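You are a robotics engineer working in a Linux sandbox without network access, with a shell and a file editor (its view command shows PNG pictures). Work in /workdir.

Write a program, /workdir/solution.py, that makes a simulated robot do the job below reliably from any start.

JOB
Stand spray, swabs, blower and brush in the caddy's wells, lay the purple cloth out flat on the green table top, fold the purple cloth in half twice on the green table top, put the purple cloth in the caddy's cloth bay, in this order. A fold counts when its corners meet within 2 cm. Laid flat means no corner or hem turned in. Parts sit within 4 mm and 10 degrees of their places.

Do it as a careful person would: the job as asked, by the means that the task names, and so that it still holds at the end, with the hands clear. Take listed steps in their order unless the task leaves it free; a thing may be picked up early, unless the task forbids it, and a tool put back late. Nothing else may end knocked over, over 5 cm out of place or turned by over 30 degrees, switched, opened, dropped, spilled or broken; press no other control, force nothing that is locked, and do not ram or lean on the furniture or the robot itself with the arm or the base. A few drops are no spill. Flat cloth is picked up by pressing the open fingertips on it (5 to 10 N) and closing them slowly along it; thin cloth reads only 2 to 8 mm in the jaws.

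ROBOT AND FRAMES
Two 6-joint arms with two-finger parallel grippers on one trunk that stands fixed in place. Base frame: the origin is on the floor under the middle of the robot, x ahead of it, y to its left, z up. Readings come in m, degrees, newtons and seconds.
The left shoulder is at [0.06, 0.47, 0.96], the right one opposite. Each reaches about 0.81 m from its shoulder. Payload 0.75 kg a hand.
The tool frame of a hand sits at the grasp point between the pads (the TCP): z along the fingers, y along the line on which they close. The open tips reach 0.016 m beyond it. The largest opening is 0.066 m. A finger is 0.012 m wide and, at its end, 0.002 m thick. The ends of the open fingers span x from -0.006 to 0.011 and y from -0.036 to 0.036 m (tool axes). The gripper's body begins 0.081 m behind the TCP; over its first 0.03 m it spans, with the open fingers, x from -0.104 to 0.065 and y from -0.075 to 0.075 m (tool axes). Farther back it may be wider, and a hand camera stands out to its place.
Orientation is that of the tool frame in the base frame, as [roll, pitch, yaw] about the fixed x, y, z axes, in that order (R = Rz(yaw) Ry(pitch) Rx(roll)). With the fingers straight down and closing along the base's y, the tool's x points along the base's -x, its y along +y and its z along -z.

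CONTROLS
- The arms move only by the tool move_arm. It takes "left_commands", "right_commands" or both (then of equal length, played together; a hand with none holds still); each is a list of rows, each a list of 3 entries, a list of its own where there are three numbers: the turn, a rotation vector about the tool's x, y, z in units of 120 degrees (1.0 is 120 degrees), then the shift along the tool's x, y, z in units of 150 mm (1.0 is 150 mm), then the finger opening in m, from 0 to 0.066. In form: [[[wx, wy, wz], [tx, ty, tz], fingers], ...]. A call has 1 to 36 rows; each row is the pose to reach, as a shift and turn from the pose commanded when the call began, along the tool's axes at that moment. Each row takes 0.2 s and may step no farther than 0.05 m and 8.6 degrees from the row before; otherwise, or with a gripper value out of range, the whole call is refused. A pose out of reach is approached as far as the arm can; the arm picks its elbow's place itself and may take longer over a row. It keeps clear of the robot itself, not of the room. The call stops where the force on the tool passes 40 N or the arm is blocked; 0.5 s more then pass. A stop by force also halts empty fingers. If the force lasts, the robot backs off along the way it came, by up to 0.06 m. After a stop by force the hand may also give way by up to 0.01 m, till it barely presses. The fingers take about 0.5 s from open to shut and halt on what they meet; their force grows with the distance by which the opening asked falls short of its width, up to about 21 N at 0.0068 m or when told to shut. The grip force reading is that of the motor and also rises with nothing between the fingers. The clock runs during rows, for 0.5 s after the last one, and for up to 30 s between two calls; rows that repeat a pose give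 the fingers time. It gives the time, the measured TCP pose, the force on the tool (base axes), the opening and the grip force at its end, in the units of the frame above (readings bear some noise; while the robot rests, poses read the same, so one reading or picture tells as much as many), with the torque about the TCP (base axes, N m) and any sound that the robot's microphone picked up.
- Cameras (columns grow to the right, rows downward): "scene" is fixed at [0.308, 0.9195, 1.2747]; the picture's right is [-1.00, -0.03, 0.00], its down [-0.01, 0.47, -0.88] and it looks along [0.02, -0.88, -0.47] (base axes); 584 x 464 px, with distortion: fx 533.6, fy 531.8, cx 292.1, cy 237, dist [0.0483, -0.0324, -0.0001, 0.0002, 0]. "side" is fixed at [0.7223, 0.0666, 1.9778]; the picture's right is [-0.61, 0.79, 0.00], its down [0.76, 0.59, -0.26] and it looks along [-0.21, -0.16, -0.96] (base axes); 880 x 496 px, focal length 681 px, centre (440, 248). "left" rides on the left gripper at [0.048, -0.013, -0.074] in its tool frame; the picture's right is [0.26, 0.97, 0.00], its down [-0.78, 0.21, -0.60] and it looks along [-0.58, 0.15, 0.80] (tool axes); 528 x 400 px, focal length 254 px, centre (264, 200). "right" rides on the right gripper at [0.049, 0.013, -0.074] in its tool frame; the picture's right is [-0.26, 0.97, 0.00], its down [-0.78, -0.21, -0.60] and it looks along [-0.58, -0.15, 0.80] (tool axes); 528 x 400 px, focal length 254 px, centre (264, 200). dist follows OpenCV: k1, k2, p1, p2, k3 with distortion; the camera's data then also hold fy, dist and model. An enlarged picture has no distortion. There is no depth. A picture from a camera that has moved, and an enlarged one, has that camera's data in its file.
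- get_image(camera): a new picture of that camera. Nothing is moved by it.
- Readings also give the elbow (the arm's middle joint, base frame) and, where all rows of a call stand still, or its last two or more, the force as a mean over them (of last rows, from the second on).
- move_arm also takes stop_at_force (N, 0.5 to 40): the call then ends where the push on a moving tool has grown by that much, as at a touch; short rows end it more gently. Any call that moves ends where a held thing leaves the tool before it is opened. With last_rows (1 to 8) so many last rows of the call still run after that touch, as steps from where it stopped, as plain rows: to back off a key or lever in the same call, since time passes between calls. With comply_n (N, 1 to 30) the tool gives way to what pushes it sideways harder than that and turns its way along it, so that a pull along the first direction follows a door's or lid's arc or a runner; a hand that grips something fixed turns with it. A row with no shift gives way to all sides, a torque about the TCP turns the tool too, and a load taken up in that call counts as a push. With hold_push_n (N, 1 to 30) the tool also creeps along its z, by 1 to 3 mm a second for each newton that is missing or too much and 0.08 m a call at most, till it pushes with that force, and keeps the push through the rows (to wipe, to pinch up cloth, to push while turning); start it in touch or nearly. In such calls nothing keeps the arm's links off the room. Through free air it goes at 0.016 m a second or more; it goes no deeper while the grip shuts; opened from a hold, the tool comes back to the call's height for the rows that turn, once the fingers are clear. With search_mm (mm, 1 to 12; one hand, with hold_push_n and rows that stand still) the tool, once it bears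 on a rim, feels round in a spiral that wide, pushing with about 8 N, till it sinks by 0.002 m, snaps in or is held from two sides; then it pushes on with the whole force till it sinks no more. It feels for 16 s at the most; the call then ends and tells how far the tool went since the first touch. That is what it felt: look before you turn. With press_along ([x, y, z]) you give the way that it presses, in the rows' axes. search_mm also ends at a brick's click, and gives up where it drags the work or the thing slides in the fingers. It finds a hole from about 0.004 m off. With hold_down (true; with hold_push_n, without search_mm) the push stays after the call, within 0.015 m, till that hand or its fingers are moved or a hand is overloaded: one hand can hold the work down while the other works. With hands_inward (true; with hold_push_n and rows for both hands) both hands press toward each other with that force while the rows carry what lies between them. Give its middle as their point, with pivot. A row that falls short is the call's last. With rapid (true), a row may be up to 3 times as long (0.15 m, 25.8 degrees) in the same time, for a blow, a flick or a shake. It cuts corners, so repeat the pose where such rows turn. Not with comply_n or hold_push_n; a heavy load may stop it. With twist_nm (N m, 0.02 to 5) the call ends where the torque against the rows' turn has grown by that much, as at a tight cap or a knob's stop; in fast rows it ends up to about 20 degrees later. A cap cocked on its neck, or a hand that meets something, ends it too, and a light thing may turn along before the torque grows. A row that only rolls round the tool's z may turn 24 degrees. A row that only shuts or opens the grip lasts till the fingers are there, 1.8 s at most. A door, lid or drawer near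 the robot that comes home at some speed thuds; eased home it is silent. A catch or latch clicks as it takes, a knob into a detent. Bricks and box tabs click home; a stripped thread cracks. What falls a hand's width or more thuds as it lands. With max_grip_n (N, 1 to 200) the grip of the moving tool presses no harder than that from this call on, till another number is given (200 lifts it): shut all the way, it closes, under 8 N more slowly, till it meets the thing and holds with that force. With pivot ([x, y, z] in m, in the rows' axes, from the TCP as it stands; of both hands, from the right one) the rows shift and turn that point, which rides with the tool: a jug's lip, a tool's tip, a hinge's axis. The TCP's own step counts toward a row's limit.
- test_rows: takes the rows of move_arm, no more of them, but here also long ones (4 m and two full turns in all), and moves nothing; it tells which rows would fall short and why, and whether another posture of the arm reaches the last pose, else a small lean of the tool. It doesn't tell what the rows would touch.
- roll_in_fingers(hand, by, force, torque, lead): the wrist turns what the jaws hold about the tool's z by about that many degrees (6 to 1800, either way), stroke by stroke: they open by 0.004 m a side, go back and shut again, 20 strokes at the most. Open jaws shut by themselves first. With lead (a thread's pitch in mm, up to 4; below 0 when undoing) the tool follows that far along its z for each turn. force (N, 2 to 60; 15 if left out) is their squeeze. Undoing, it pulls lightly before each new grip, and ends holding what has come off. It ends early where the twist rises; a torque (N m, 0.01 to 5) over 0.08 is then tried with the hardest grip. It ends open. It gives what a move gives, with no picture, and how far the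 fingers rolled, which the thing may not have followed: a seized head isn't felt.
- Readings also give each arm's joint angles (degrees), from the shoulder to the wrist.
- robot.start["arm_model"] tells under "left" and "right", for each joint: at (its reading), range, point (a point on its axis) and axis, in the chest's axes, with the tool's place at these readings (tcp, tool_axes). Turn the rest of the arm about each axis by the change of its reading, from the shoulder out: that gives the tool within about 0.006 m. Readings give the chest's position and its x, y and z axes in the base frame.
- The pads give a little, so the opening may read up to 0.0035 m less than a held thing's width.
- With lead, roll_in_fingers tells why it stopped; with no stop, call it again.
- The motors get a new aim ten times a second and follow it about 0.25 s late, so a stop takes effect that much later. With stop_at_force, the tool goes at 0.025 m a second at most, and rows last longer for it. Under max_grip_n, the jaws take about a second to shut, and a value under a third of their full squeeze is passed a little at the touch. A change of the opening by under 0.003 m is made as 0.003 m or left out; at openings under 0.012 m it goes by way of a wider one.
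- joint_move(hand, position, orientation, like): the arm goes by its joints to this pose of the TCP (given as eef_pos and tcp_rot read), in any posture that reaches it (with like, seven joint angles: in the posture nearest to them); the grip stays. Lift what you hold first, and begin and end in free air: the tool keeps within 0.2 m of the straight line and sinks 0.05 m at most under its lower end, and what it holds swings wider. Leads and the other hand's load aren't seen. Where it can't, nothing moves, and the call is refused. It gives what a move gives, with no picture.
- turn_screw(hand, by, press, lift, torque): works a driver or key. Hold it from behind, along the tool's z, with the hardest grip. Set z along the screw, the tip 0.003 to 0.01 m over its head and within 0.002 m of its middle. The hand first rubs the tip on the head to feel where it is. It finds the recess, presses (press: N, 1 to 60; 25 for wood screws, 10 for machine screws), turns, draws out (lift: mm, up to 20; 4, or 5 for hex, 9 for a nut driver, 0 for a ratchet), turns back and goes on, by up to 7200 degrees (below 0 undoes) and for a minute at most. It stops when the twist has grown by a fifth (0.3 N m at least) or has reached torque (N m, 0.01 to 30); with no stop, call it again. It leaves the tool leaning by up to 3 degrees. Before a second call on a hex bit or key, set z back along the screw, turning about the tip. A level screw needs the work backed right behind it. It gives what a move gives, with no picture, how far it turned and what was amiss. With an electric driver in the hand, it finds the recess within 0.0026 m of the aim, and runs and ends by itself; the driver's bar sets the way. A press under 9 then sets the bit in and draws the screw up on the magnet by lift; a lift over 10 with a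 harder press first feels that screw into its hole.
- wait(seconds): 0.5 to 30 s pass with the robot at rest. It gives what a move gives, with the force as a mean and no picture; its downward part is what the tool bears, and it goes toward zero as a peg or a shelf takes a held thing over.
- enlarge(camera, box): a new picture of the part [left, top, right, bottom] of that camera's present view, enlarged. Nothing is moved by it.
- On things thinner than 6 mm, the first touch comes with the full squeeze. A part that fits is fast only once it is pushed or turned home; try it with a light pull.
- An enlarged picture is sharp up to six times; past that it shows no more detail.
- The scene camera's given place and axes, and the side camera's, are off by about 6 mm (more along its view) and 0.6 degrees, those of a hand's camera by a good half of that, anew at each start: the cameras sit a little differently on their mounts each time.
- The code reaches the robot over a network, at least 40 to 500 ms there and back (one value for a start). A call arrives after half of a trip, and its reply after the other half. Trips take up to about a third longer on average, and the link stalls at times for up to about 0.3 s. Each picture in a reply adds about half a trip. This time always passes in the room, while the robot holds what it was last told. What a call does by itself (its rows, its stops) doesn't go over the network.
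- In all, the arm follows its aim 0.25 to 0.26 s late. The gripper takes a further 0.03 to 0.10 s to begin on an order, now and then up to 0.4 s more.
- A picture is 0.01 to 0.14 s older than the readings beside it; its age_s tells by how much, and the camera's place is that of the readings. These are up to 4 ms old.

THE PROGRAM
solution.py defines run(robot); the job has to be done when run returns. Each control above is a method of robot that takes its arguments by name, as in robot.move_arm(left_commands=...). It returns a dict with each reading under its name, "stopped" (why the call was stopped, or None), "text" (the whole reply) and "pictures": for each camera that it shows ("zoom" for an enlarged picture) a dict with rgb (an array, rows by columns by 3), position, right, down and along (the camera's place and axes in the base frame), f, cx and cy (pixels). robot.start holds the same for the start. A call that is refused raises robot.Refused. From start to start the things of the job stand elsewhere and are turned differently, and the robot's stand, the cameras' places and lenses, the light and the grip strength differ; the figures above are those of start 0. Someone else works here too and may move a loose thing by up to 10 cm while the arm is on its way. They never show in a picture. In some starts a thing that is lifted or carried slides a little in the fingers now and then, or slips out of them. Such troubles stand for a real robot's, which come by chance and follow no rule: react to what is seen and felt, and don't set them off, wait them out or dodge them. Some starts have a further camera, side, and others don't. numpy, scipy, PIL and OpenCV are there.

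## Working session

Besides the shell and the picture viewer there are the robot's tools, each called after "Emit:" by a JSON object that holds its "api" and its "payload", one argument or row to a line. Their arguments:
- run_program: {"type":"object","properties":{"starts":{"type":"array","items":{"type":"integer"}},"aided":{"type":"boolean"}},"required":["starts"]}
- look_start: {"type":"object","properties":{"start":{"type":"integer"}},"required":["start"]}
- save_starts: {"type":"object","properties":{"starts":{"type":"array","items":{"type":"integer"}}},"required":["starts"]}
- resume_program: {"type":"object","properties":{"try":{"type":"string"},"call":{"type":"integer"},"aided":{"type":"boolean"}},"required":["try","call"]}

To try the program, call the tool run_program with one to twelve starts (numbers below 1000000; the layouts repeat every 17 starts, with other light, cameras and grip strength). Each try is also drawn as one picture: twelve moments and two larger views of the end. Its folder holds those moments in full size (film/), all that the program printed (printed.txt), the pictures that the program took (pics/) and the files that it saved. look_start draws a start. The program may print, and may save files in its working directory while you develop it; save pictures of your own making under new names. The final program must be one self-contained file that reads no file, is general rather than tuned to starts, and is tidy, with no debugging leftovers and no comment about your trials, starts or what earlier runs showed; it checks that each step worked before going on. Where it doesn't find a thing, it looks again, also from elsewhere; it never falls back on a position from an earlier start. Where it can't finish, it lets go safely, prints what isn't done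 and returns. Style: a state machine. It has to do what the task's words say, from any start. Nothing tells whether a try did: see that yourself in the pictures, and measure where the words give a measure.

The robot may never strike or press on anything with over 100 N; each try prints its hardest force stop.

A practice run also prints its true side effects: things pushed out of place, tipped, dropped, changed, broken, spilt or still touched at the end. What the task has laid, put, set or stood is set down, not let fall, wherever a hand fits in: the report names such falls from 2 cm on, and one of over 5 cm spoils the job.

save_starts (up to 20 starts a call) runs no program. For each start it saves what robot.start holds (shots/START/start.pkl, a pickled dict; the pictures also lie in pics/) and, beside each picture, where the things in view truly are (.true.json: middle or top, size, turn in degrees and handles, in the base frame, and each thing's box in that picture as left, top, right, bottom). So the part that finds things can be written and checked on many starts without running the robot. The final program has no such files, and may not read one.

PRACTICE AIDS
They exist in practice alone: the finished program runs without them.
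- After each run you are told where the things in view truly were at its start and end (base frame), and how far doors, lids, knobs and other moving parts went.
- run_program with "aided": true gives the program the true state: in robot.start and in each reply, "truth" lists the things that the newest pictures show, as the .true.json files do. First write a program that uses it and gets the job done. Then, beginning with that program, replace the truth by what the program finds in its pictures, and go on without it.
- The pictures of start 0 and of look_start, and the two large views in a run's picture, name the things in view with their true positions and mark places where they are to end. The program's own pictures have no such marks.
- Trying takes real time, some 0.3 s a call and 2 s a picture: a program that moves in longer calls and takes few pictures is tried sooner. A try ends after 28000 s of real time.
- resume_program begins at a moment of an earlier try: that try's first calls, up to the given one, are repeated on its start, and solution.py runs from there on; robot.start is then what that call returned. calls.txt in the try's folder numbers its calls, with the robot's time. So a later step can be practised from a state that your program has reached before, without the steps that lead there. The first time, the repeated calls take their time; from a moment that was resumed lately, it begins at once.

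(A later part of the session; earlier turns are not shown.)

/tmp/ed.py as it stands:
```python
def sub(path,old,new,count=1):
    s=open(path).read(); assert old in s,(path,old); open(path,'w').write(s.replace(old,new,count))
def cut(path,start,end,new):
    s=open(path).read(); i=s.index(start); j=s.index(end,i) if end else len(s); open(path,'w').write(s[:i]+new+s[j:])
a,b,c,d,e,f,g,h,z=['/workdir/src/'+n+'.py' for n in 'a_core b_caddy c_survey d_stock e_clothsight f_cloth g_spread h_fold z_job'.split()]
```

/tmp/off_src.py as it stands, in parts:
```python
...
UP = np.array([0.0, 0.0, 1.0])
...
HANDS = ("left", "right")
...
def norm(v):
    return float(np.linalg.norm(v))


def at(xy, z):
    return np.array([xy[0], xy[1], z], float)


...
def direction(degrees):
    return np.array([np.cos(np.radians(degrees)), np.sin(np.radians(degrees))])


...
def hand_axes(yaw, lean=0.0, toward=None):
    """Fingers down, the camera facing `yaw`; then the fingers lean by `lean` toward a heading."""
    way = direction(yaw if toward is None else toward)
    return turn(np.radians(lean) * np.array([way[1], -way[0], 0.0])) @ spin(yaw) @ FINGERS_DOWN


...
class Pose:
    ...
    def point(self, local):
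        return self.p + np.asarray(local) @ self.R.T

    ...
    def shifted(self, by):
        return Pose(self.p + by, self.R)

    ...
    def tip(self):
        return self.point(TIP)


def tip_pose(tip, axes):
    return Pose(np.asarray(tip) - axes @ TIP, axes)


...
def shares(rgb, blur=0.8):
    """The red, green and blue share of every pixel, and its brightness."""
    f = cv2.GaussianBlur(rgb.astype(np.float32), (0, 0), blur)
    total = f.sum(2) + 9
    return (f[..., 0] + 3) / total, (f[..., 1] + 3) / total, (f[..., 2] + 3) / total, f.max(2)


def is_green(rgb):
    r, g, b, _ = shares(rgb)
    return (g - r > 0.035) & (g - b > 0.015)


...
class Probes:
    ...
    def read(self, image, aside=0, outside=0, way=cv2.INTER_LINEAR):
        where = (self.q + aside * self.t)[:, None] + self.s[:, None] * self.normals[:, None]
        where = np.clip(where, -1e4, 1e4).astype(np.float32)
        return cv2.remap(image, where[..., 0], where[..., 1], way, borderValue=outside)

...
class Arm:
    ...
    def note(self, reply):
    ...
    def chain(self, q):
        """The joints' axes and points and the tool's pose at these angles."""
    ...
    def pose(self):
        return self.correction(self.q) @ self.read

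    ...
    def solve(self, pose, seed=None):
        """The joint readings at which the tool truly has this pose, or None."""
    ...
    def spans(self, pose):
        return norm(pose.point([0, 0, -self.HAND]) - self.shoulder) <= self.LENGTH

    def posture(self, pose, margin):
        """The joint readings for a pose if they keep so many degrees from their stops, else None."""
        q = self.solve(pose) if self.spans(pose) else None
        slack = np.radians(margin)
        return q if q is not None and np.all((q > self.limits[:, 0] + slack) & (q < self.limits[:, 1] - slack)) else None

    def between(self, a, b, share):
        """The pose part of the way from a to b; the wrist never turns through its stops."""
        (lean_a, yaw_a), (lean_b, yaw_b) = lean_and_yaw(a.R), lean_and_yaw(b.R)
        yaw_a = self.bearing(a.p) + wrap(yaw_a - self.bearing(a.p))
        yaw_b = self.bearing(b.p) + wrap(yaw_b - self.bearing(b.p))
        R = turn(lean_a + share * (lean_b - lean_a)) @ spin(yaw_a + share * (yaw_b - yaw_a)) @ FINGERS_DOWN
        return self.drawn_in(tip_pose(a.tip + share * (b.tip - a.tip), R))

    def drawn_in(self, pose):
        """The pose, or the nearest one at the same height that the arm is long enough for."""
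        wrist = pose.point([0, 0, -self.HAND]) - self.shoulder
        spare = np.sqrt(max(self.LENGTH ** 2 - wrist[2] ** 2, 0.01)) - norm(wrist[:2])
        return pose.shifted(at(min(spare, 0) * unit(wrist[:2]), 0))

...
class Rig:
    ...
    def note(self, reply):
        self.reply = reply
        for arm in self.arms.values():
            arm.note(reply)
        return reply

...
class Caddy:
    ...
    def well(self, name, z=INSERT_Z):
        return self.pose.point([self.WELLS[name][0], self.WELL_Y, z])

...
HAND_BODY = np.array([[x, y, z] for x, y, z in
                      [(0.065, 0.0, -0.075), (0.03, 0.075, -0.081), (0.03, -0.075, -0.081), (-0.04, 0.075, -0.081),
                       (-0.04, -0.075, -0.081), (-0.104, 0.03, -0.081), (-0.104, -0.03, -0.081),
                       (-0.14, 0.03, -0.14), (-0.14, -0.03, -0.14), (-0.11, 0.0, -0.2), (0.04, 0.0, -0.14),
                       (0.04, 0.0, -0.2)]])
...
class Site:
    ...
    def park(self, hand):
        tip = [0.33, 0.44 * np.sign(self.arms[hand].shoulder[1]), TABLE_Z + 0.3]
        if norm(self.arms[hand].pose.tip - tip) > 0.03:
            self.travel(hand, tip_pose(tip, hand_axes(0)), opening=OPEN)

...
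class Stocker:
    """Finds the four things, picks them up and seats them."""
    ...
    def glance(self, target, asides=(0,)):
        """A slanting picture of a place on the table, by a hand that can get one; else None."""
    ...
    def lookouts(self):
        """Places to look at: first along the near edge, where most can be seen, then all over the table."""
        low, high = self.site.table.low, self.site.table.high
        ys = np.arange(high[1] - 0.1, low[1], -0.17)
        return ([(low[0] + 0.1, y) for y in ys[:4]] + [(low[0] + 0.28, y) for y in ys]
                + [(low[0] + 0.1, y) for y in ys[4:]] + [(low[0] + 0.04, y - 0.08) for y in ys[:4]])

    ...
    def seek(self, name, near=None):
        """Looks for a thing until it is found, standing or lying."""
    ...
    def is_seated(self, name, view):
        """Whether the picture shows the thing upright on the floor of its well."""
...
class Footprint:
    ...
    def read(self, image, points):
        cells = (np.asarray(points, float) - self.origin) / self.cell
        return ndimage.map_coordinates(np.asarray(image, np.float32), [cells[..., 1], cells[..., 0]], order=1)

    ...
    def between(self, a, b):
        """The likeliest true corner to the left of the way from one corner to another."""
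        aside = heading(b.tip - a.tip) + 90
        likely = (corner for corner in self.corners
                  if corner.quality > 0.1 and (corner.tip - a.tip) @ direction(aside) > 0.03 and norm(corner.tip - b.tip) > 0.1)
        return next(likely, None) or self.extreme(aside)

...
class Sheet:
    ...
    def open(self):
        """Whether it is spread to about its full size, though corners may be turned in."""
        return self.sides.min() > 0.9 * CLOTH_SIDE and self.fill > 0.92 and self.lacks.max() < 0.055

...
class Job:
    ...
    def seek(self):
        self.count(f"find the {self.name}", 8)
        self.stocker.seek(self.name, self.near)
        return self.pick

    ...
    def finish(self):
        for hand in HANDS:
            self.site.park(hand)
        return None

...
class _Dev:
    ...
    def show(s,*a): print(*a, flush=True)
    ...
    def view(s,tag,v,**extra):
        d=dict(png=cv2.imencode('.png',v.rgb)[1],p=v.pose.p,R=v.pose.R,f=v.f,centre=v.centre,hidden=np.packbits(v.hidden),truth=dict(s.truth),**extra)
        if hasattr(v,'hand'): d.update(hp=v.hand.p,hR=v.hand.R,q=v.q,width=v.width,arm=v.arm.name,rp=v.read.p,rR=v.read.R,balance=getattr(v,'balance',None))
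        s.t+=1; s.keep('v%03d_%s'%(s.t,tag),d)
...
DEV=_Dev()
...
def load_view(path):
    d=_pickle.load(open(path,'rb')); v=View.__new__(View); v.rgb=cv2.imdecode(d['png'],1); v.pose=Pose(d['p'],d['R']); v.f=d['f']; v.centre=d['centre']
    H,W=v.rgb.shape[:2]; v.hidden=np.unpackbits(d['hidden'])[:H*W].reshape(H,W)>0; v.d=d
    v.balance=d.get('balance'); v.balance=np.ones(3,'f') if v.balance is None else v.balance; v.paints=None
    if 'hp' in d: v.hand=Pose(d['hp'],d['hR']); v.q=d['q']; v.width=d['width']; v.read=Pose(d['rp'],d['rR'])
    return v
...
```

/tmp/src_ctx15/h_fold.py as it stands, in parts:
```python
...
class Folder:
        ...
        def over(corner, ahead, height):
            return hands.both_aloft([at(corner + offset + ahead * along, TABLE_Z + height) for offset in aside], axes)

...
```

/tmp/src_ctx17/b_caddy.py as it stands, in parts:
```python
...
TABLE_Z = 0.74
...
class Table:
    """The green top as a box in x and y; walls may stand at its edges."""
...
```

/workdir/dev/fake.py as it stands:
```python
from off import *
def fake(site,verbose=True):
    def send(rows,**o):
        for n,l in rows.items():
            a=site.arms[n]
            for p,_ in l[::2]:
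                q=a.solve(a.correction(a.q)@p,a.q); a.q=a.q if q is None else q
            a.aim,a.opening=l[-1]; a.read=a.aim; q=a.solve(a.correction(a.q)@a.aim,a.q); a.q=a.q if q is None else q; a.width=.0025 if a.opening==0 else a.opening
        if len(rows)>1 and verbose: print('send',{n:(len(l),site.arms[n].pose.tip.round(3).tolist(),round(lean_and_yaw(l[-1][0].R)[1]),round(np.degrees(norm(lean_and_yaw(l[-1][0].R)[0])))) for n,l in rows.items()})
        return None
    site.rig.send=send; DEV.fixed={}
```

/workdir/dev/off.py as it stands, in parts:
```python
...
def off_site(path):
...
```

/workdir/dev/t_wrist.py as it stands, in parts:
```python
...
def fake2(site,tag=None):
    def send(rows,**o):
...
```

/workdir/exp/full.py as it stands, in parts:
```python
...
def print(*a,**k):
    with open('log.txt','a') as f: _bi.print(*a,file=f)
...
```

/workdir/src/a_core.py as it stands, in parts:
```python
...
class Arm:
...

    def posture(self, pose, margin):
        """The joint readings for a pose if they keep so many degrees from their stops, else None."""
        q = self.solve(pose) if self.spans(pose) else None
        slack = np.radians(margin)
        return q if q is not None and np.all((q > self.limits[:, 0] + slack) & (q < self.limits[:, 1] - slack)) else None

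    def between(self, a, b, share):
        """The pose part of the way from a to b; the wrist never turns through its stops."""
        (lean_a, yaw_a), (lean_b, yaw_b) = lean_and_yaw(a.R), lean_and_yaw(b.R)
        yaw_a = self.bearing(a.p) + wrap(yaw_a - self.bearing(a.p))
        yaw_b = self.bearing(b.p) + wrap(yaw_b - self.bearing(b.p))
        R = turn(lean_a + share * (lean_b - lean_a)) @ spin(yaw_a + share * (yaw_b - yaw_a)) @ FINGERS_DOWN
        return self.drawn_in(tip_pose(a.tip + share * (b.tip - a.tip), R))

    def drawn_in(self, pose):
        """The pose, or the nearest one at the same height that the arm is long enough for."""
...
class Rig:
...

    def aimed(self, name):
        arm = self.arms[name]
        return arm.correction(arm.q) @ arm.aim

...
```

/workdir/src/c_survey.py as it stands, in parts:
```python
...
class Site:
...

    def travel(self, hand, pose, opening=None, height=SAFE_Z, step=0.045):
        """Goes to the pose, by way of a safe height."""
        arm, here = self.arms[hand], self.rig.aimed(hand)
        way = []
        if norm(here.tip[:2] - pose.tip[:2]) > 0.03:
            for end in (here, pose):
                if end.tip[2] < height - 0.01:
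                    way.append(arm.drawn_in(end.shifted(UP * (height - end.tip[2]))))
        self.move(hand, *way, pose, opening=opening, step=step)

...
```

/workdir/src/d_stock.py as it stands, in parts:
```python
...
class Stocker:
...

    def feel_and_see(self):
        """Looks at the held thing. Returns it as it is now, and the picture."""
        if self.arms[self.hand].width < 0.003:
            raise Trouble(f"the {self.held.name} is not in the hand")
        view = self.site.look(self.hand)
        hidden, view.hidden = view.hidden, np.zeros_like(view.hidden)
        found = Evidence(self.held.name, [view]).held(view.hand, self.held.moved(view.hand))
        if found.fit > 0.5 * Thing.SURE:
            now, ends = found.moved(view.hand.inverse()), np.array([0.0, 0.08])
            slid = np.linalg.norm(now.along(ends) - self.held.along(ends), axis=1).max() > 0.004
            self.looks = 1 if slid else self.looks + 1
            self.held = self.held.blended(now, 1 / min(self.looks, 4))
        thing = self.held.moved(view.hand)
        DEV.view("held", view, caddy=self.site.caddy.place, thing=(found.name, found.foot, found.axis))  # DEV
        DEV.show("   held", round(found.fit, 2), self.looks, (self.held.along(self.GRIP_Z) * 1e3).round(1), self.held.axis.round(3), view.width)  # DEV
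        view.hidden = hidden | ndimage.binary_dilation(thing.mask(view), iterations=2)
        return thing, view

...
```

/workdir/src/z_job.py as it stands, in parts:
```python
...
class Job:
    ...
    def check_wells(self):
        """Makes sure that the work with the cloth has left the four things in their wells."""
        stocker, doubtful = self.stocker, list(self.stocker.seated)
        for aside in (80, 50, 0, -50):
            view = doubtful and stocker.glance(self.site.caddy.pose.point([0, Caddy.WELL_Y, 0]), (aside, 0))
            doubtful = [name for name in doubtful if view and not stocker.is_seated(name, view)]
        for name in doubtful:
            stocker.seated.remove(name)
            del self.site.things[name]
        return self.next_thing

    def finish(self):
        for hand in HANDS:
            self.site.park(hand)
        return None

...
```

View /workdir/dev/m.png

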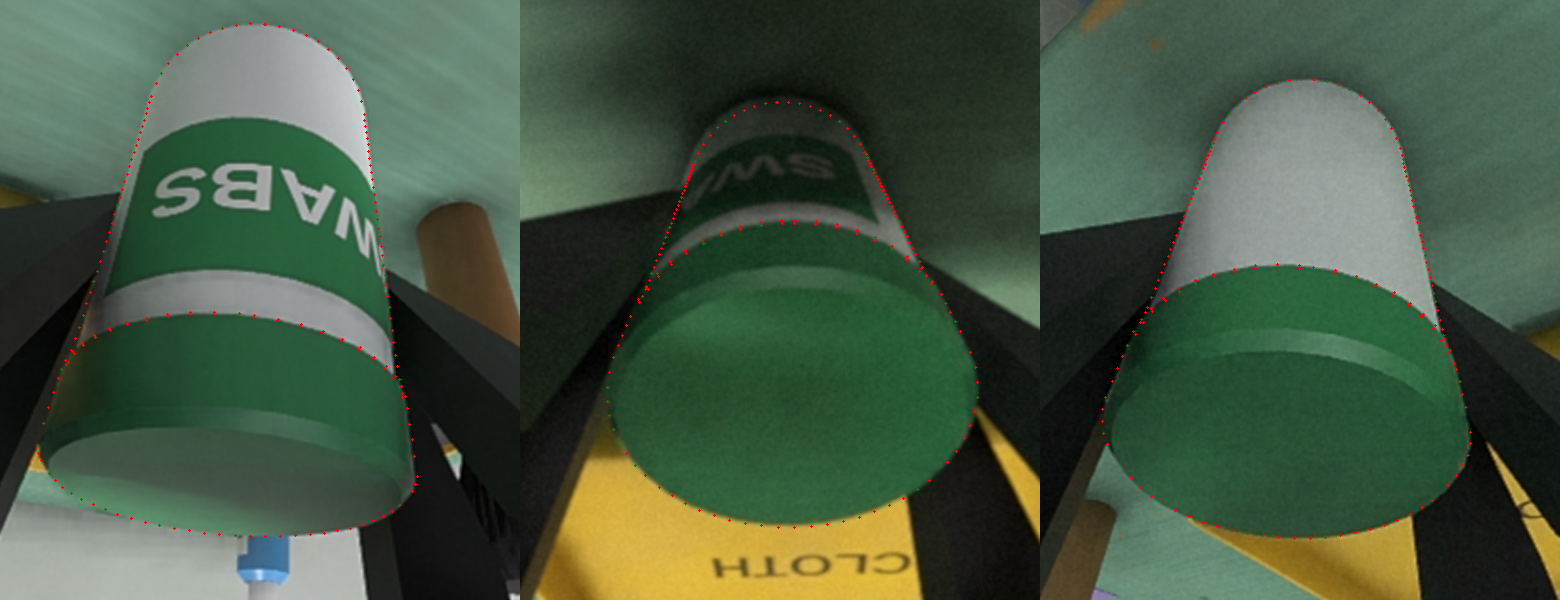

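```bash
cd /workdir && cat dev/t_spread.py | head -50; cat > dev/t_look.py <<'E'
import sys; sys.path.insert(0,'/workdir/dev')
from t_wrist import *
site=off_site('/workdir/runs/084_start30'); fake2(site); site.look=lambda h,*a:None; st=Stocker(site); print(site.table.low,site.table.high)
for h in HANDS: site.park(h)
for p in st.lookouts():
    n=len(site.views); st.glance(p)
    a=site.arms['left' if p[1]>-.15 else 'right']; J=a.chain(a.q)[1]
    print(np.round(p,2),len(site.views)-n,a.name,a.pose.tip.round(3),np.degrees(a.q).round(),'elbow',J[2].round(2),'wrist',J[4].round(2),'body',a.pose.point(HAND_BODY).min(0).round(2),a.pose.point(HAND_BODY).max(0).round(2))
E
python dev/t_look.py
```

```text
import sys; sys.path.insert(0,'/workdir/dev')
from fake import *
import time
def square(site,o,ang=0,S=.303):
    fp=Footprint.__new__(Footprint); c=o+np.array([S/2,-S/2]); half=.25
    fp.cell=.001; fp.origin=c-half; g=np.arange(500)*.001; P=np.stack(np.broadcast_arrays(fp.origin[0]+g[None],fp.origin[1]+g[:,None]),-1)-c
    fp.mask=(abs(P@direction(ang))<S/2)&(abs(P@direction(ang+90))<S/2); fp.layers=np.float32([fp.mask]*2); fp.seen=np.ones((2,500,500),bool); fp.pictures=[np.ones((500,500,3),'f')*100]*2
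    contour=max(cv2.findContours(np.uint8(fp.mask),cv2.RETR_EXTERNAL,cv2.CHAIN_APPROX_NONE)[0],key=len); fp.outline=fp.evenly(fp.origin+contour[:,0]*.001); fp.middle=c; fp.found=True; fp.area=S*S; fp.known=fp.seen[0]
    return fp
def layout(k):
    site=off_site('/workdir/states/%d.pkl'%{14:12,6:12,1:4}.get(k,k))
    d={14:(-.05,0),6:(0,-.05),1:(0,-.05)}.get(k,(0,0))
    site.table.low=site.table.low+d; site.table.high=site.table.high+d; site.caddy=Caddy(*(site.caddy.place+[*d,0]))
    for n in SHAPES: site.things[n]=Thing(n,site.caddy.well(n,Caddy.FLOOR_Z))
    return site
if __name__=='__main__':
  for k in map(int,sys.argv[2:]):
   for ang in eval(sys.argv[1]):
    site=layout(k); fake(site,False); H=ClothHands(site); S=Spreader(H); H.stretch=lambda:.225; H.middle=np.zeros(2)
    print('==== layout',k,ang,site.table.low,site.caddy.place); t=time.time()
    o=np.array([S.edge+.03+.13*np.sin(np.radians(abs(ang))),S.wall-.03-.14*np.sin(np.radians(abs(ang)))]); done=[]
    sh,lay,un=S.shift,S.lay,H.unpinch
    def shift(c,m): sh(c,m); done.append(m)
    def lay2(*a): lay(*a); done.append(None)
    def un2(h,o): a=H.arms[h]; print('   un',h,a.pose.tip.round(3),'yaw %.0f lean %.0f'%(lean_and_yaw(a.pose.R)[1],np.degrees(norm(lean_and_yaw(a.pose.R)[0])))); un(h,o)
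    S.shift,S.lay,H.unpinch=shift,lay2,un2; H.slide=lambda h,by,t=0:print('   slide',h,by,t,H.arms[h].pose.tip.round(3),'yaw %.0f'%lean_and_yaw(H.arms[h].pose.R)[1])
    try:
        for _ in range(4):
            S.open_out(square(site,o,ang))
            if done[-1] is None: break
            o=o+done[-1][:2]; ang+=done[-1][2]
    except Trouble as e: print('TROUBLE',e)
    print('cpu %.1f'%(time.time()-t))
[ 0.328 -0.788] [1.044 0.432]
[0.43 0.33] 1 left [0.329 0.383 0.984] [ 16. -23. 126.   5.  64.  -1.] elbow [-0.    0.49  1.26] wrist [0.28 0.41 1.19] body [0.24 0.31 1.06] [0.43 0.47 1.22]
[0.43 0.16] 1 left [0.351 0.243 0.984] [ 36.  -7. 111.   5.  63.  -0.] elbow [0.08 0.46 1.26] wrist [0.31 0.28 1.19] body [0.26 0.16 1.06] [0.45 0.33 1.22]
[ 0.43 -0.01] 1 left [0.37  0.088 0.984] [49. 16. 81.  5. 70.  0.] elbow [0.15 0.36 1.23] wrist [0.35 0.14 1.19] body [ 0.28 -0.01  1.06] [0.45 0.17 1.22]
[ 0.43 -0.18] 1 right [ 0.35  -0.257  0.984] [ 35.  -9. 113.   3.  62.  -3.] elbow [ 0.07 -0.46  1.27] wrist [ 0.31 -0.3   1.19] body [ 0.26 -0.35  1.06] [ 0.45 -0.17  1.22]
[0.61 0.33] 1 left [0.504 0.371 0.984] [11.  9. 91.  5. 66.  0.] elbow [0.16 0.45 1.25] wrist [0.45 0.39 1.19] body [0.41 0.29 1.06] [0.61 0.46 1.22]
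[0.61 0.16] 1 left [0.518 0.227 0.984] [26. 22. 73.  5. 72.  0.] elbow [0.21 0.4  1.22] wrist [0.48 0.26 1.19] body [0.44 0.15 1.06] [0.62 0.32 1.22]
[ 0.61 -0.01] 1 left [0.496 0.107 0.977] [38. 25. 72.  5. 60.  0.] elbow [0.2  0.36 1.21] wrist [0.44 0.17 1.17] body [0.4  0.04 1.03] [0.56 0.21 1.22]
[ 0.61 -0.18] 1 right [ 0.517 -0.242  0.984] [26. 20. 76.  3. 71. -2.] elbow [ 0.2  -0.4   1.22] wrist [ 0.47 -0.27  1.19] body [ 0.44 -0.33  1.06] [ 0.62 -0.17  1.22]
[ 0.61 -0.35] 1 right [ 0.503 -0.385  0.984] [10.  8. 93.  3. 66. -2.] elbow [ 0.16 -0.45  1.25] wrist [ 0.45 -0.4   1.19] body [ 0.41 -0.47  1.06] [ 0.61 -0.31  1.22]
[ 0.61 -0.52] 1 right [ 0.497 -0.522  0.984] [-8.  6. 96.  3. 65. -2.] elbow [ 0.15 -0.48  1.25] wrist [ 0.44 -0.52  1.19] body [ 0.41 -0.6   1.06] [ 0.6  -0.44  1.22]
[ 0.61 -0.69] 1 right [ 0.5   -0.66   0.984] [-24.  13.  85.   3.  68.  -2.] elbow [ 0.18 -0.52  1.24] wrist [ 0.45 -0.64  1.19] body [ 0.42 -0.74  1.06] [ 0.6  -0.57  1.22]
[ 0.43 -0.35] 1 right [ 0.327 -0.396  0.984] [ 14. -25. 127.   3.  64.  -4.] elbow [-0.01 -0.49  1.26] wrist [ 0.27 -0.42  1.19] body [ 0.24 -0.48  1.06] [ 0.43 -0.32  1.22]
[ 0.43 -0.52] 1 right [ 0.317 -0.517  0.984] [-12. -28. 130.   3.  65.  -4.] elbow [-0.03 -0.45  1.25] wrist [ 0.26 -0.51  1.19] body [ 0.23 -0.59  1.06] [ 0.42 -0.44  1.22]
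[ 0.43 -0.69] 1 right [ 0.326 -0.643  0.984] [-34. -17. 121.   3.  63.  -3.] elbow [ 0.04 -0.45  1.26] wrist [ 0.28 -0.62  1.19] body [ 0.24 -0.72  1.06] [ 0.43 -0.55  1.22]
[0.37 0.25] 1 left [0.285 0.326 0.984] [ 31. -26. 129.   5.  65.  -2.] elbow [-0.01  0.51  1.26] wrist [0.24 0.36 1.19] body [0.2  0.25 1.06] [0.38 0.42 1.22]
[0.37 0.08] 1 left [0.309 0.177 0.984] [ 48.  -4. 107.   5.  63.  -0.] elbow [0.09 0.44 1.26] wrist [0.28 0.22 1.19] body [0.22 0.08 1.06] [0.39 0.26 1.22]
[ 0.37 -0.09] 1 left [0.326 0.015 0.984] [58. 23. 70.  5. 73.  1.] elbow [0.15 0.32 1.21] wrist [0.31 0.07 1.19] body [ 0.24 -0.08  1.06] [0.4  0.1  1.22]
[ 0.37 -0.26] 1 right [ 0.285 -0.332  0.984] [ 30. -28. 130.   3.  65.  -4.] elbow [-0.01 -0.51  1.25] wrist [ 0.24 -0.37  1.19] body [ 0.2  -0.42  1.06] [ 0.38 -0.25  1.22]
```

```bash
cd /workdir && ls shots | tr '\n' ' '; ls shots/13/pics; grep -h "^table" runs/084_start*/log.txt; grep -n "class Table" -A48 src/b_caddy.py; python dev/mont.py dev/m.png 2 1 shots/13/pics/*scene.png $(ls runs/084_start30/film/* | tail -1)
```

```text
0 1 10 1001 11 12 13 14 15 16 17 18 19 2 20 2002 21 22 23 24 25 26 27 28 29 3 30 30003 31 32 33 4 400004 5 500005 6 7 8 9 987654 000_left.json
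000_left.png
000_left.true.json
000_right.json
000_right.png
000_right.true.json
000_scene.json
000_scene.png
000_scene.true.json
000_side.json
000_side.png
000_side.true.json
table [ 0.328 -0.664] [0.856 0.424]
table [ 0.272 -0.716] [0.8   0.376]
table [ 0.328 -0.652] [0.856 0.432]
table [ 0.276 -0.648] [0.796 0.428]
table [ 0.28 -0.64] [0.808 0.436]
table [ 0.28 -0.66] [0.804 0.428]
table [ 0.232 -0.704] [0.76 0.38]
table [ 0.324 -0.704] [0.852 0.376]
table [ 0.272 -0.656] [0.8  0.42]
table [ 0.228 -0.648] [0.752 0.428]
table [ 0.328 -0.788] [1.044 0.432]
table [ 0.172 -0.656] [0.7  0.42]
211:class Table:
212-    """The green top as a box in x and y; walls may stand at its edges."""
213-
214-    def __init__(self, views, caddy):
215-        cell = 0.004
216-        xs, ys = np.arange(0.0, 1.2, cell), np.arange(-1.0, 0.8, cell)
217-        green = top_view(views, [is_green(v.rgb) for v in views], xs, ys, TABLE_Z)[0] > 0.45
218-        labels, count = ndimage.label(ndimage.binary_opening(green, iterations=2))
219-        if not count:
220-            raise Trouble("the green table top was not found")
221-        green = labels == np.bincount(labels[labels > 0]).argmax()
222-        columns = np.nonzero(green.sum(0) > 0.3 * green.sum(0).max())[0]
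223-        rows = np.nonzero(green.sum(1) > 0.3 * green.sum(1).max())[0]
224-        self.low = np.array([xs[columns[0]], ys[rows[0]]])
225-        self.high = np.array([xs[columns[-1]], ys[rows[-1]]])
226-
227-    def inset(self, points):
228-        """How far inside the edges the points lie."""
229-        xy = np.asarray(points)[..., :2]
230-        return np.minimum(xy - self.low, self.high - xy).min(-1)
```

View /workdir/dev/m.png

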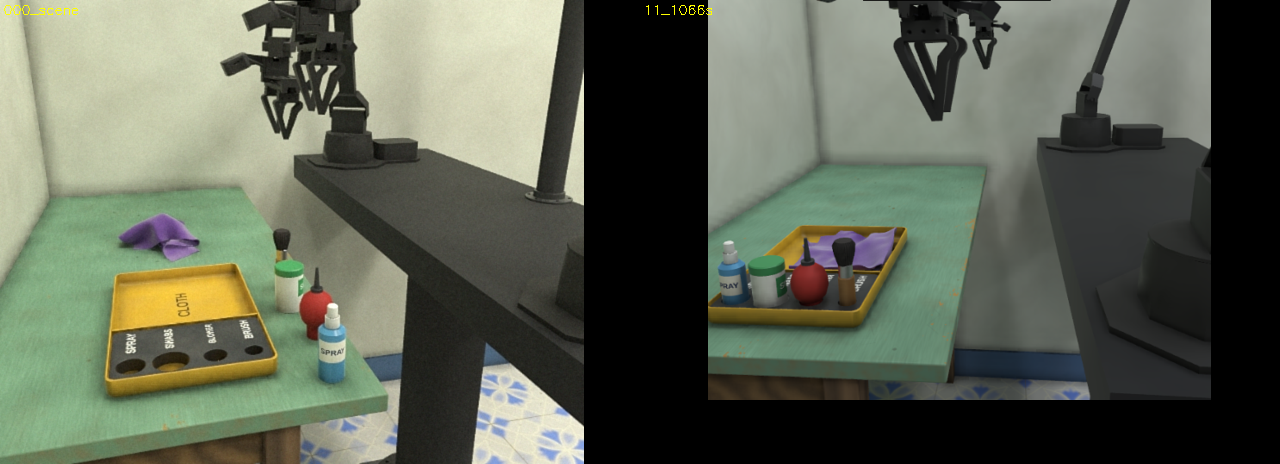

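```bash
cd /workdir && sed -n 1,30p src/b_caddy.py; grep -n "def top_view" -A14 src/b_caddy.py; cat > dev/t_table.py <<'E'
import sys; sys.path.insert(0,'/workdir/dev')
from off import *
ims=[]
for run in sys.argv[1:]:
    views=[load_view(f) for f in sorted(glob.glob('/workdir/runs/%s/v*_survey.pkl'%run))]
    if not views: continue
    t=Table(views,None); print(run,t.low,t.high,t.high-t.low)
E
python - <<'E'
exec(open('/tmp/ed.py').read())
sub(b,"[is_green(v.rgb) for v in views], xs, ys, TABLE_Z)[0] > 0.45","[is_green(v.rgb * (v.balance / v.balance.mean())) for v in views], xs, ys, TABLE_Z)[0] > 0.45")
E
python dev/t_table.py $(cd runs; ls -d 084_start* 07[0-9]_start*)
```

```text
# ------------------------------------------------------------------ the caddy and the table

TABLE_Z = 0.74
FINGER_CORNERS = np.array([[0.008, -0.0333, 0.016], [0.008, 0.0333, 0.016]])


def rounded_outline(half_x, half_y, radius, step):
    """Points and outward normals of a rectangle with round corners."""
    points, normals = [], []
    for k, corner in enumerate([(1, 1), (-1, 1), (-1, -1), (1, -1)]):
        for angle in (15, 45, 75):
            normals.append(direction(90 * k + angle))
            points.append(np.multiply(corner, [half_x - radius, half_y - radius]) + radius * normals[-1])
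    for side in (-1, 1):
        for y in np.arange(radius + 0.002 - half_y, half_y - radius, step):
            points.append([side * half_x, y])
            normals.append([side, 0])
        for x in np.arange(radius + 0.002 - half_x, half_x - radius, step):
            points.append([x, side * half_y])
            normals.append([0, side])
    return np.array(points), np.array(normals, float)


def top_view(views, masks, xs, ys, z):
    """The mean of the views' masks on a level grid, and how many views see each cell."""
    grid = np.stack(np.broadcast_arrays(xs[None], ys[:, None], z), -1)
    total = seen = 0
    for view, mask in zip(views, masks):
        total = total + view.sample(mask * ~view.hidden, grid)
        seen = seen + view.sample(~view.hidden, grid)
24:def top_view(views, masks, xs, ys, z):
25-    """The mean of the views' masks on a level grid, and how many views see each cell."""
26-    grid = np.stack(np.broadcast_arrays(xs[None], ys[:, None], z), -1)
27-    total = seen = 0
28-    for view, mask in zip(views, masks):
29-        total = total + view.sample(mask * ~view.hidden, grid)
30-        seen = seen + view.sample(~view.hidden, grid)
31-    return total / np.maximum(seen, 0.5), seen
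32-
33-
34-class Caddy:
35-    """The yellow tray. Its frame lies on the table under its middle, y toward the wells."""
36-
37-    HALF = (0.105, 0.17)
38-    RIM_Z, INSERT_Z, FLOOR_Z = 0.026, 0.022, 0.004
077_start17 [ 0.324 -0.68 ] [0.86  0.424] [0.536 1.104]
077_start18 [ 0.272 -0.74 ] [0.808 0.38 ] [0.536 1.12 ]
077_start19 [ 0.328 -0.648] [0.856 0.432] [0.528 1.08 ]
077_start20 [ 0.268 -0.732] [0.868 0.432] [0.6   1.164]
077_start21 [ 0.28  -0.652] [0.812 0.436] [0.532 1.088]
077_start22 [ 0.28 -1.  ] [0.824 0.428] [0.544 1.428]
077_start23 [ 0.232 -1.   ] [0.764 0.38 ] [0.532 1.38 ]
077_start25 [ 0.324 -0.72 ] [0.856 0.376] [0.532 1.096]
077_start27 [ 0.268 -0.672] [0.8  0.42] [0.532 1.092]
077_start29 [ 0.224 -0.676] [0.76  0.432] [0.536 1.108]
077_start30 [ 0.328 -0.684] [0.912 0.432] [0.584 1.116]
077_start31 [ 0.064 -1.   ] [0.88  0.424] [0.816 1.424]
084_start17 [ 0.324 -0.688] [0.864 0.428] [0.54  1.116]
084_start18 [ 0.272 -0.736] [0.804 0.38 ] [0.532 1.116]
084_start19 [ 0.328 -0.648] [0.856 0.432] [0.528 1.08 ]
084_start20 [ 0.268 -0.74 ] [0.852 0.432] [0.584 1.172]
084_start21 [ 0.28  -0.656] [0.812 0.44 ] [0.532 1.096]
084_start22 [ 0.28 -1.  ] [0.828 0.428] [0.548 1.428]
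084_start23 [ 0.232 -1.   ] [0.764 0.38 ] [0.532 1.38 ]
084_start25 [ 0.324 -0.712] [0.856 0.376] [0.532 1.088]
084_start27 [ 0.268 -0.672] [0.804 0.424] [0.536 1.096]
084_start29 [ 0.228 -0.664] [0.76  0.428] [0.532 1.092]
084_start30 [ 0.328 -0.684] [0.916 0.432] [0.588 1.116]
084_start31 [ 0.068 -1.   ] [0.892 0.424] [0.824 1.424]
```

```bash
cd /workdir && python - <<'E'
exec(open('/tmp/ed.py').read())
sub(b,"[is_green(v.rgb * (v.balance / v.balance.mean())) for v in views], xs, ys, TABLE_Z)[0] > 0.45","[is_table(view) for view in views], xs, ys, TABLE_Z)[0] > 0.45")
sub(b,"class Table:",'''def is_table(view):
    """The pixels that are green even after the picture's colour cast is taken out."""
    r, g, _, _ = shares(view.rgb * (view.balance / view.balance.mean()))
    return is_green(view.rgb) & (g - r > 0.065)


class Table:''')
E
python dev/t_table.py $(cd runs; ls -d 084_start* 07[0-9]_start*)
```

```text
077_start17 [ 0.332 -0.648] [0.852 0.42 ] [0.52  1.068]
077_start18 [ 0.276 -0.7  ] [0.796 0.376] [0.52  1.076]
077_start19 [ 0.328 -0.64 ] [0.848 0.432] [0.52  1.072]
077_start20 [ 0.276 -0.644] [0.796 0.428] [0.52  1.072]
077_start21 [ 0.284 -0.636] [0.8   0.432] [0.516 1.068]
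077_start22 [ 0.28  -0.648] [0.8   0.424] [0.52  1.072]
077_start23 [ 0.236 -0.696] [0.752 0.376] [0.516 1.072]
077_start25 [ 0.328 -0.7  ] [0.848 0.372] [0.52  1.072]
077_start27 [ 0.268 -0.652] [0.792 0.416] [0.524 1.068]
077_start29 [ 0.228 -0.648] [0.748 0.428] [0.52  1.076]
077_start30 [ 0.332 -0.644] [0.852 0.428] [0.52  1.072]
077_start31 [ 0.172 -0.652] [0.696 0.42 ] [0.524 1.072]
084_start17 [ 0.328 -0.648] [0.848 0.42 ] [0.52  1.068]
084_start18 [ 0.276 -0.7  ] [0.796 0.376] [0.52  1.076]
084_start19 [ 0.328 -0.64 ] [0.848 0.432] [0.52  1.072]
084_start20 [ 0.276 -0.644] [0.796 0.428] [0.52  1.072]
084_start21 [ 0.284 -0.636] [0.804 0.432] [0.52  1.068]
084_start22 [ 0.284 -0.648] [0.804 0.424] [0.52  1.072]
084_start23 [ 0.236 -0.696] [0.752 0.376] [0.516 1.072]
084_start25 [ 0.328 -0.7  ] [0.848 0.372] [0.52  1.072]
084_start27 [ 0.272 -0.652] [0.796 0.42 ] [0.524 1.072]
084_start29 [ 0.232 -0.644] [0.748 0.424] [0.516 1.068]
084_start30 [ 0.332 -0.64 ] [0.852 0.428] [0.52  1.068]
084_start31 [ 0.176 -0.648] [0.696 0.42 ] [0.52  1.068]
```

```bash
cd /workdir && python - <<'E'
exec(open('/tmp/ed.py').read())
# wrist
cut(a,"    def posture(self, pose, margin):","    def between(",'''    def posture(self, pose, margin):
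        """The joint readings for a pose if they keep so many degrees from their stops, else None."""
        q = self.solve(pose) if self.spans(pose) else None
        if q is None or self.flips(q):
            return None
        slack = np.radians(margin)
        return q if np.all((q > self.limits[:, 0] + slack) & (q < self.limits[:, 1] - slack)) else None

    @staticmethod
    def flips(q):
        """Whether the wrist is so straight, or its forearm so rolled, that it may flip over."""
        roll, pitch = np.degrees(q[3:5])
        return abs(roll) > 85 or pitch < 8 + 0.35 * abs(roll)

''')
sub(a,"    def aimed(self, name):",'''    def unwind(self, name, pose):
        """Goes by the joints to a pose in free air, in the arm's usual posture."""
        arm = self.arms[name]
        q = arm.solve(pose)
        read, like = arm.chain(q)[2], np.zeros(7)
        like[arm.moving] = np.degrees(q)
        with contextlib.suppress(self.robot.Refused):
            self.note(self.robot.joint_move(hand=name, position=read.p.tolist(), like=like.tolist(),
                                            orientation=Rotation.from_matrix(read.R).as_euler("xyz", True).tolist()))
        arm.aim, arm.pressed = arm.read, False

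    def aimed(self, name):''')
sub(c,"    def travel(self, hand, pose, opening=None, height=SAFE_Z, step=0.045):\n        \"\"\"Goes to the pose, by way of a safe height.\"\"\"\n",'''    def unwind(self, hand):
        """Raises a hand whose wrist has flipped over, and turns the wrist back."""
        arm = self.arms[hand]
        if abs(arm.q[3]) > np.radians(100) or arm.q[4] < 0:
            DEV.show("   !! unwind", hand, np.degrees(arm.q).round())  # DEV
            rises = np.arange(0.03, self.SAFE_Z + 0.08 - arm.pose.tip[2], 0.03)
            if len(rises):
                self.rig.send({hand: [(arm.drawn_in(arm.aim.shifted(by * UP)), arm.opening) for by in rises]})
            bearing = arm.bearing(arm.pose.p)
            self.rig.unwind(hand, tip_pose(at(arm.shoulder[:2] + 0.42 * direction(bearing), TABLE_Z + 0.32), hand_axes(bearing)))

    def travel(self, hand, pose, opening=None, height=SAFE_Z, step=0.045):
        """Goes to the pose, by way of a safe height."""
        self.unwind(hand)
''')
# wells
cut(z,"        for aside in (80, 50, 0, -50):","    def finish(",'''        for aside in (80, 0, 40, -40):
            wells = [self.site.caddy.well(name) for name in doubtful]
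            view = wells and stocker.glance(np.mean(wells, 0), (aside, 0))
            doubtful = [name for name in doubtful if view and not stocker.is_seated(name, view)]
        for name in doubtful:
            stocker.look_for_stray(name)
        return self.next_thing

''')
sub(d,"    def feel_and_see(self):",'''    def look_for_stray(self, name):
        """Counts a seated thing as loose again if it shows anywhere but in its well."""
        seated = self.things[name]
        self.seated.remove(name)
        with contextlib.suppress(Trouble):
            if norm((self.seek(name, seated.foot).foot - seated.foot)[:2]) > 0.02:
                return
        self.seated.append(name)
        self.things[name] = seated

    def feel_and_see(self):''')
E
python dev/t_wrist.py '[.2,.25]' 0 4 8 12 14 2>&1 | cut -c1-220
```

```text
==== layout 0 0.2 [ 0.328 -0.648] [ 0.5544  0.1884 -0.0004]
   pair q1.00 q1.00 False
   shift [-0.012 -0.064  0.   ]
   pair q1.00 q1.00 True
     W left approach/travel/move/go pitch>=62 roll<=13 jump 16 [  6. -16. 107.   0.  90.   9.] [ 56.  59.  45.  13.  62. 144.]
   pinch left [ 0.381 -0.088] yaw 90 lean 20 0.0025
   pinch right [ 0.628 -0.098] yaw 60 lean 37 0.0025
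   laid False short 0.180 t 0
     W left park/travel/move/go pitch>=52 roll<=19 jump 15 [ 54.  52.  53. -19.  52.  42.] [  6. -16. 107.   0.  90.   9.]
  right [28. 63. 36. -6. 61. 13.] [ 0.56   -0.1496]
  right [  60.    2.   91.  -67.   61. -114.]
==== layout 0 0.25 [ 0.328 -0.648] [ 0.5544  0.1884 -0.0004]
   pair q1.00 q1.00 False
   shift [-0.012 -0.064  0.   ]
   pair q1.00 q1.00 True
     W left approach/travel/move/go pitch>=62 roll<=13 jump 16 [  6. -16. 107.   0.  90.   9.] [ 56.  59.  45.  13.  62. 144.]
   pinch left [ 0.381 -0.088] yaw 90 lean 20 0.0025
   pinch right [ 0.628 -0.098] yaw 60 lean 37 0.0025
   laid False short 0.180 t 0
     W left park/travel/move/go pitch>=52 roll<=19 jump 15 [ 54.  52.  53. -19.  52.  42.] [  6. -16. 107.   0.  90.   9.]
  right [ 27.  60.  43. -11.  60.  29.] [ 0.56   -0.1746]
  right [  59.   -1.   95.  -67.   61. -112.]
==== layout 4 0.2 [ 0.276 -0.644] [0.4899 0.2002 0.0329]
   pair q1.00 q1.00 True
   pinch left [ 0.341 -0.016] yaw 90 lean 0 0.0025
   pinch right [ 0.588 -0.026] yaw 60 lean 37 0.0025
   laid False short 0.108 t 0
     W left park/travel/move/go pitch>=50 roll<=19 jump 16 [ 53.  54.  50. -19.  50.  36.] [  8. -15. 107.  -2.  88.   6.]
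  right [29. 63. 36. -3. 76. 35.] [ 0.508  -0.1411]
  right [  64.   -3.   97.  -62.   65. -114.]
==== layout 4 0.25 [ 0.276 -0.644] [0.4899 0.2002 0.0329]
   pair q1.00 q1.00 True
   pinch left [ 0.341 -0.016] yaw 90 lean 0 0.0025
   pinch right [ 0.588 -0.026] yaw 60 lean 37 0.0025
   laid False short 0.108 t 0
     W left park/travel/move/go pitch>=50 roll<=19 jump 16 [ 53.  54.  50. -19.  50.  36.] [  8. -15. 107.  -2.  88.   6.]
  right [28. 62. 37. -0. 75. 19.] [ 0.508  -0.1661]
  right [  63.   -6.  101.  -63.   65. -112.]
==== layout 8 0.2 [ 0.32  -0.704] [0.5479 0.1485 0.0417]
   pair q1.00 q1.00 True
   pinch left [ 0.385 -0.068] yaw 90 lean 20 0.0025
   pinch right [ 0.632 -0.078] yaw 60 lean 43 0.0025
   laid False short 0.192 t 0
  right [ 26.  56.  50. -10.  55.  30.] [ 0.552  -0.1937]
  right [  58.   -4.   98.  -67.   61. -111.]
==== layout 8 0.25 [ 0.32  -0.704] [0.5479 0.1485 0.0417]
   pair q1.00 q1.00 True
   pinch left [ 0.385 -0.068] yaw 90 lean 20 0.0025
   pinch right [ 0.632 -0.078] yaw 60 lean 43 0.0025
   laid False short 0.192 t 0
  right [ 26.  57.  49. -10.  56.  30.] [ 0.552  -0.2187]
  right [  56.   -7.  101.  -67.   61. -109.]
==== layout 12 0.2 [ 0.228 -0.648] [0.4535 0.1904 0.0035]
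   pair q1.00 q1.00 True
   pinch left [ 0.293 -0.022] yaw 90 lean 0 0.0025
   pinch right [ 0.541 -0.022] yaw 90 lean 37 0.0025
   laid False short 0.072 t 0
  right [31. 57. 47. -0. 76. 14.] [ 0.46  -0.148]
  right [  73.   -9.  104.  -66.   63. -118.]
==== layout 12 0.25 [ 0.228 -0.648] [0.4535 0.1904 0.0035]
   pair q1.00 q1.00 True
   pinch left [ 0.293 -0.022] yaw 90 lean 0 0.0025
   pinch right [ 0.541 -0.022] yaw 90 lean 37 0.0025
   laid False short 0.072 t 0
  right [31. 42. 78. -1. 40. -0.] [ 0.46  -0.173]
  right [  72.  -13.  107.  -67.   64. -116.]
==== layout 14 0.2 [ 0.178 -0.648] [0.4035 0.1904 0.0035]
   pair q1.00 q1.00 True
   pinch left [ 0.245 -0.033] yaw 60 lean 30 0.0025
   pinch right [ 0.493 -0.022] yaw 90 lean 20 0.0025
   laid False short 0.012 t 0
     W left park/travel/move/go pitch>=49 roll<=6 jump 18 [49. 55. 46. -6. 49.  9.] [  7. -15. 107.  -1.  89.   7.]
  right [33. 48. 65.  0. 67. 31.] [ 0.417 -0.148]
  right [  80.  -13.  108.  -66.   65. -120.]
==== layout 14 0.25 [ 0.178 -0.648] [0.4035 0.1904 0.0035]
   pair q1.00 q1.00 True
   pinch left [ 0.245 -0.033] yaw 60 lean 30 0.0025
   pinch right [ 0.493 -0.022] yaw 90 lean 20 0.0025
   laid False short 0.012 t 0
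     W left park/travel/move/go pitch>=49 roll<=6 jump 18 [49. 55. 46. -6. 49.  9.] [  7. -15. 107.  -1.  89.   7.]
  right [33. 48. 64.  0. 68. 32.] [ 0.417 -0.173]
  right [  79.  -17.  111.  -66.   66. -118.]
```

```bash
cd /workdir && cat exp/q5.py; cat runs/088*/printed.txt | cut -c1-220 | head -70
```

```text
def run(robot):
    robot,site,H,F,C=q_setup(robot); arm=site.arms['right']; site.use('right')
    def true(): robot.get_image(camera='scene'); return np.array(q_true(site))
    for gap,cells,dx in TR:
        C=true(); mid=(C[[0,1]].mean(0)[:2])/1e3; along=unit((C[1]+C[2]-C[0]-C[3])[:2]); place=mid+(dx+cells*.01405)*along+.024*direction(heading(along)+90)
        R=hand_axes(heading(along)-90,10); R=turn(.028*unit(np.cross(R[:,1],UP)))@R; pose=tip_pose(at(place,TABLE_Z),R)
        H.touch('right',pose,gap,8,.0015); H.even_out('right'); miss=(arm.pose.tip-pose.tip)[:2]@along*1e3
        def tell(tag):
            D=true()-C; print(tag,'w',arm.width,'F',arm.squeeze,'near',D[[0,3],0],'far',D[[1,2],0],end=' | ')
        print((gap,cells,dx),'miss %.1f'%miss,end=' ')
        st=site.rig.send({'right':[(arm.aim,w) for w in np.linspace(gap,.017,round((gap-.017)/.005)+1)[1:]]}); tell('g')
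        H.hover('right'); site.rig.set_fingers({'right':.007},rows=3); tell('7')
        site.rig.set_fingers({'right':.003},rows=1); site.rig.set_fingers({'right':0.},rows=1); tell('0')
        H.rise(.03,'right'); tell('up')
        site.rig.go('right',tip_pose(at(arm.pose.tip,TABLE_Z+.008),arm.pose.R),step=.02); H.pressing('right',[((0,0),0.)]*5,8)
        H.pressing('right',[((0,0),w) for w in (.015,.03,.045,gap+.003)],8); H.rise(.03,'right'); D=true()-C
        print(D[:,0],'real %.1f'%((_time.time()-DEV.t0)/60))
      level right -0.0010 [0.02 0.05 0.09 0.05 0.12 0.11 0.34]
(0.043, 0, 0) miss -0.5 g w 0.0168 F 0.0 near [18 18] far [-16 -17] | 7 w 0.0072 F 2.4 near [18 18] far [-18 -17] | 0 w 0.0027 F 33.0 near [21 21] far [-25 -24] | up w 0.0027 F 33.4 near [19 19] far [-32 -31] | [ 24 -32 
      level right 0.0073 [-0.1  -0.06 -0.07 -0.06  0.01  0.17]
(0.066, -4, 0) miss -0.2 g w 0.0161 F 2.6 near [30 15] far [2 1] | 7 w 0.0062 F 0.2 near [35 18] far [2 1] | 0 w 0.0022 F 32.8 near [36 19] far [2 1] | up w 0.0022 F 33.0 near [41 23] far [5 4] | [18  4  4  5] real 4.1
      level right -0.0038 [0.05 0.03 0.09 0.08 0.09 0.14 0.2  0.51]
(0.066, 4, 0) miss 1.4 g w 0.0158 F 2.5 near [-2 -1] far [-27 -34] | 7 w 0.0067 F 0.3 near [-2 -1] far [-26 -37] | 0 w 0.0027 F 33.1 near [-2 -1] far [-29 -44] | up w 0.0027 F 33.0 near [-2 -1] far [-37 -53] | [ -2  -6 -
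      level right -0.0047 [-0.01  0.02 -0.03  0.04 -0.01  0.12  0.11  0.36]
(0.043, -7, 0.003) miss 0.8 g w 0.0167 F 0.1 near [-3 -8] far [3 3] | 7 w 0.0072 F 0.1 near [15  1] far [3 3] | 0 w 0.0024 F 33.1 near [12  5] far [3 3] | up w 0.0024 F 32.8 near [10 14] far [4 4] | [ -7   3   3 -10] rea
      level right -0.0021 [0.16 0.16 0.2  0.2  0.22 0.24 0.24 0.54]
(0.043, 7, -0.003) miss 0.3 g w 0.0173 F 0.0 near [0 0] far [0 3] | 7 w 0.0072 F 0.2 near [0 0] far [-3 -5] | 0 w 0.002 F 33.3 near [0 0] far [ -7 -11] | up w 0.002 F 33.0 near [-1  0] far [-15 -18] | [-1 -3 -4  0] real 
      level right 0.0016 [-0.23 -0.01 -0.04 -0.07 -0.05 -0.06  0.08  0.34]
(0.066, 0, 0.003) miss 0.7 g w 0.017 F 0.2 near [23 24] far [-3  1] | 7 w 0.0066 F 0.1 near [22 24] far [-3  1] | 0 w 0.0037 F 4.7 near [24 27] far [-2  2] | up w 0.0037 F 4.6 near [23 26] far [-4  0] | [20  0  4 24] rea
```

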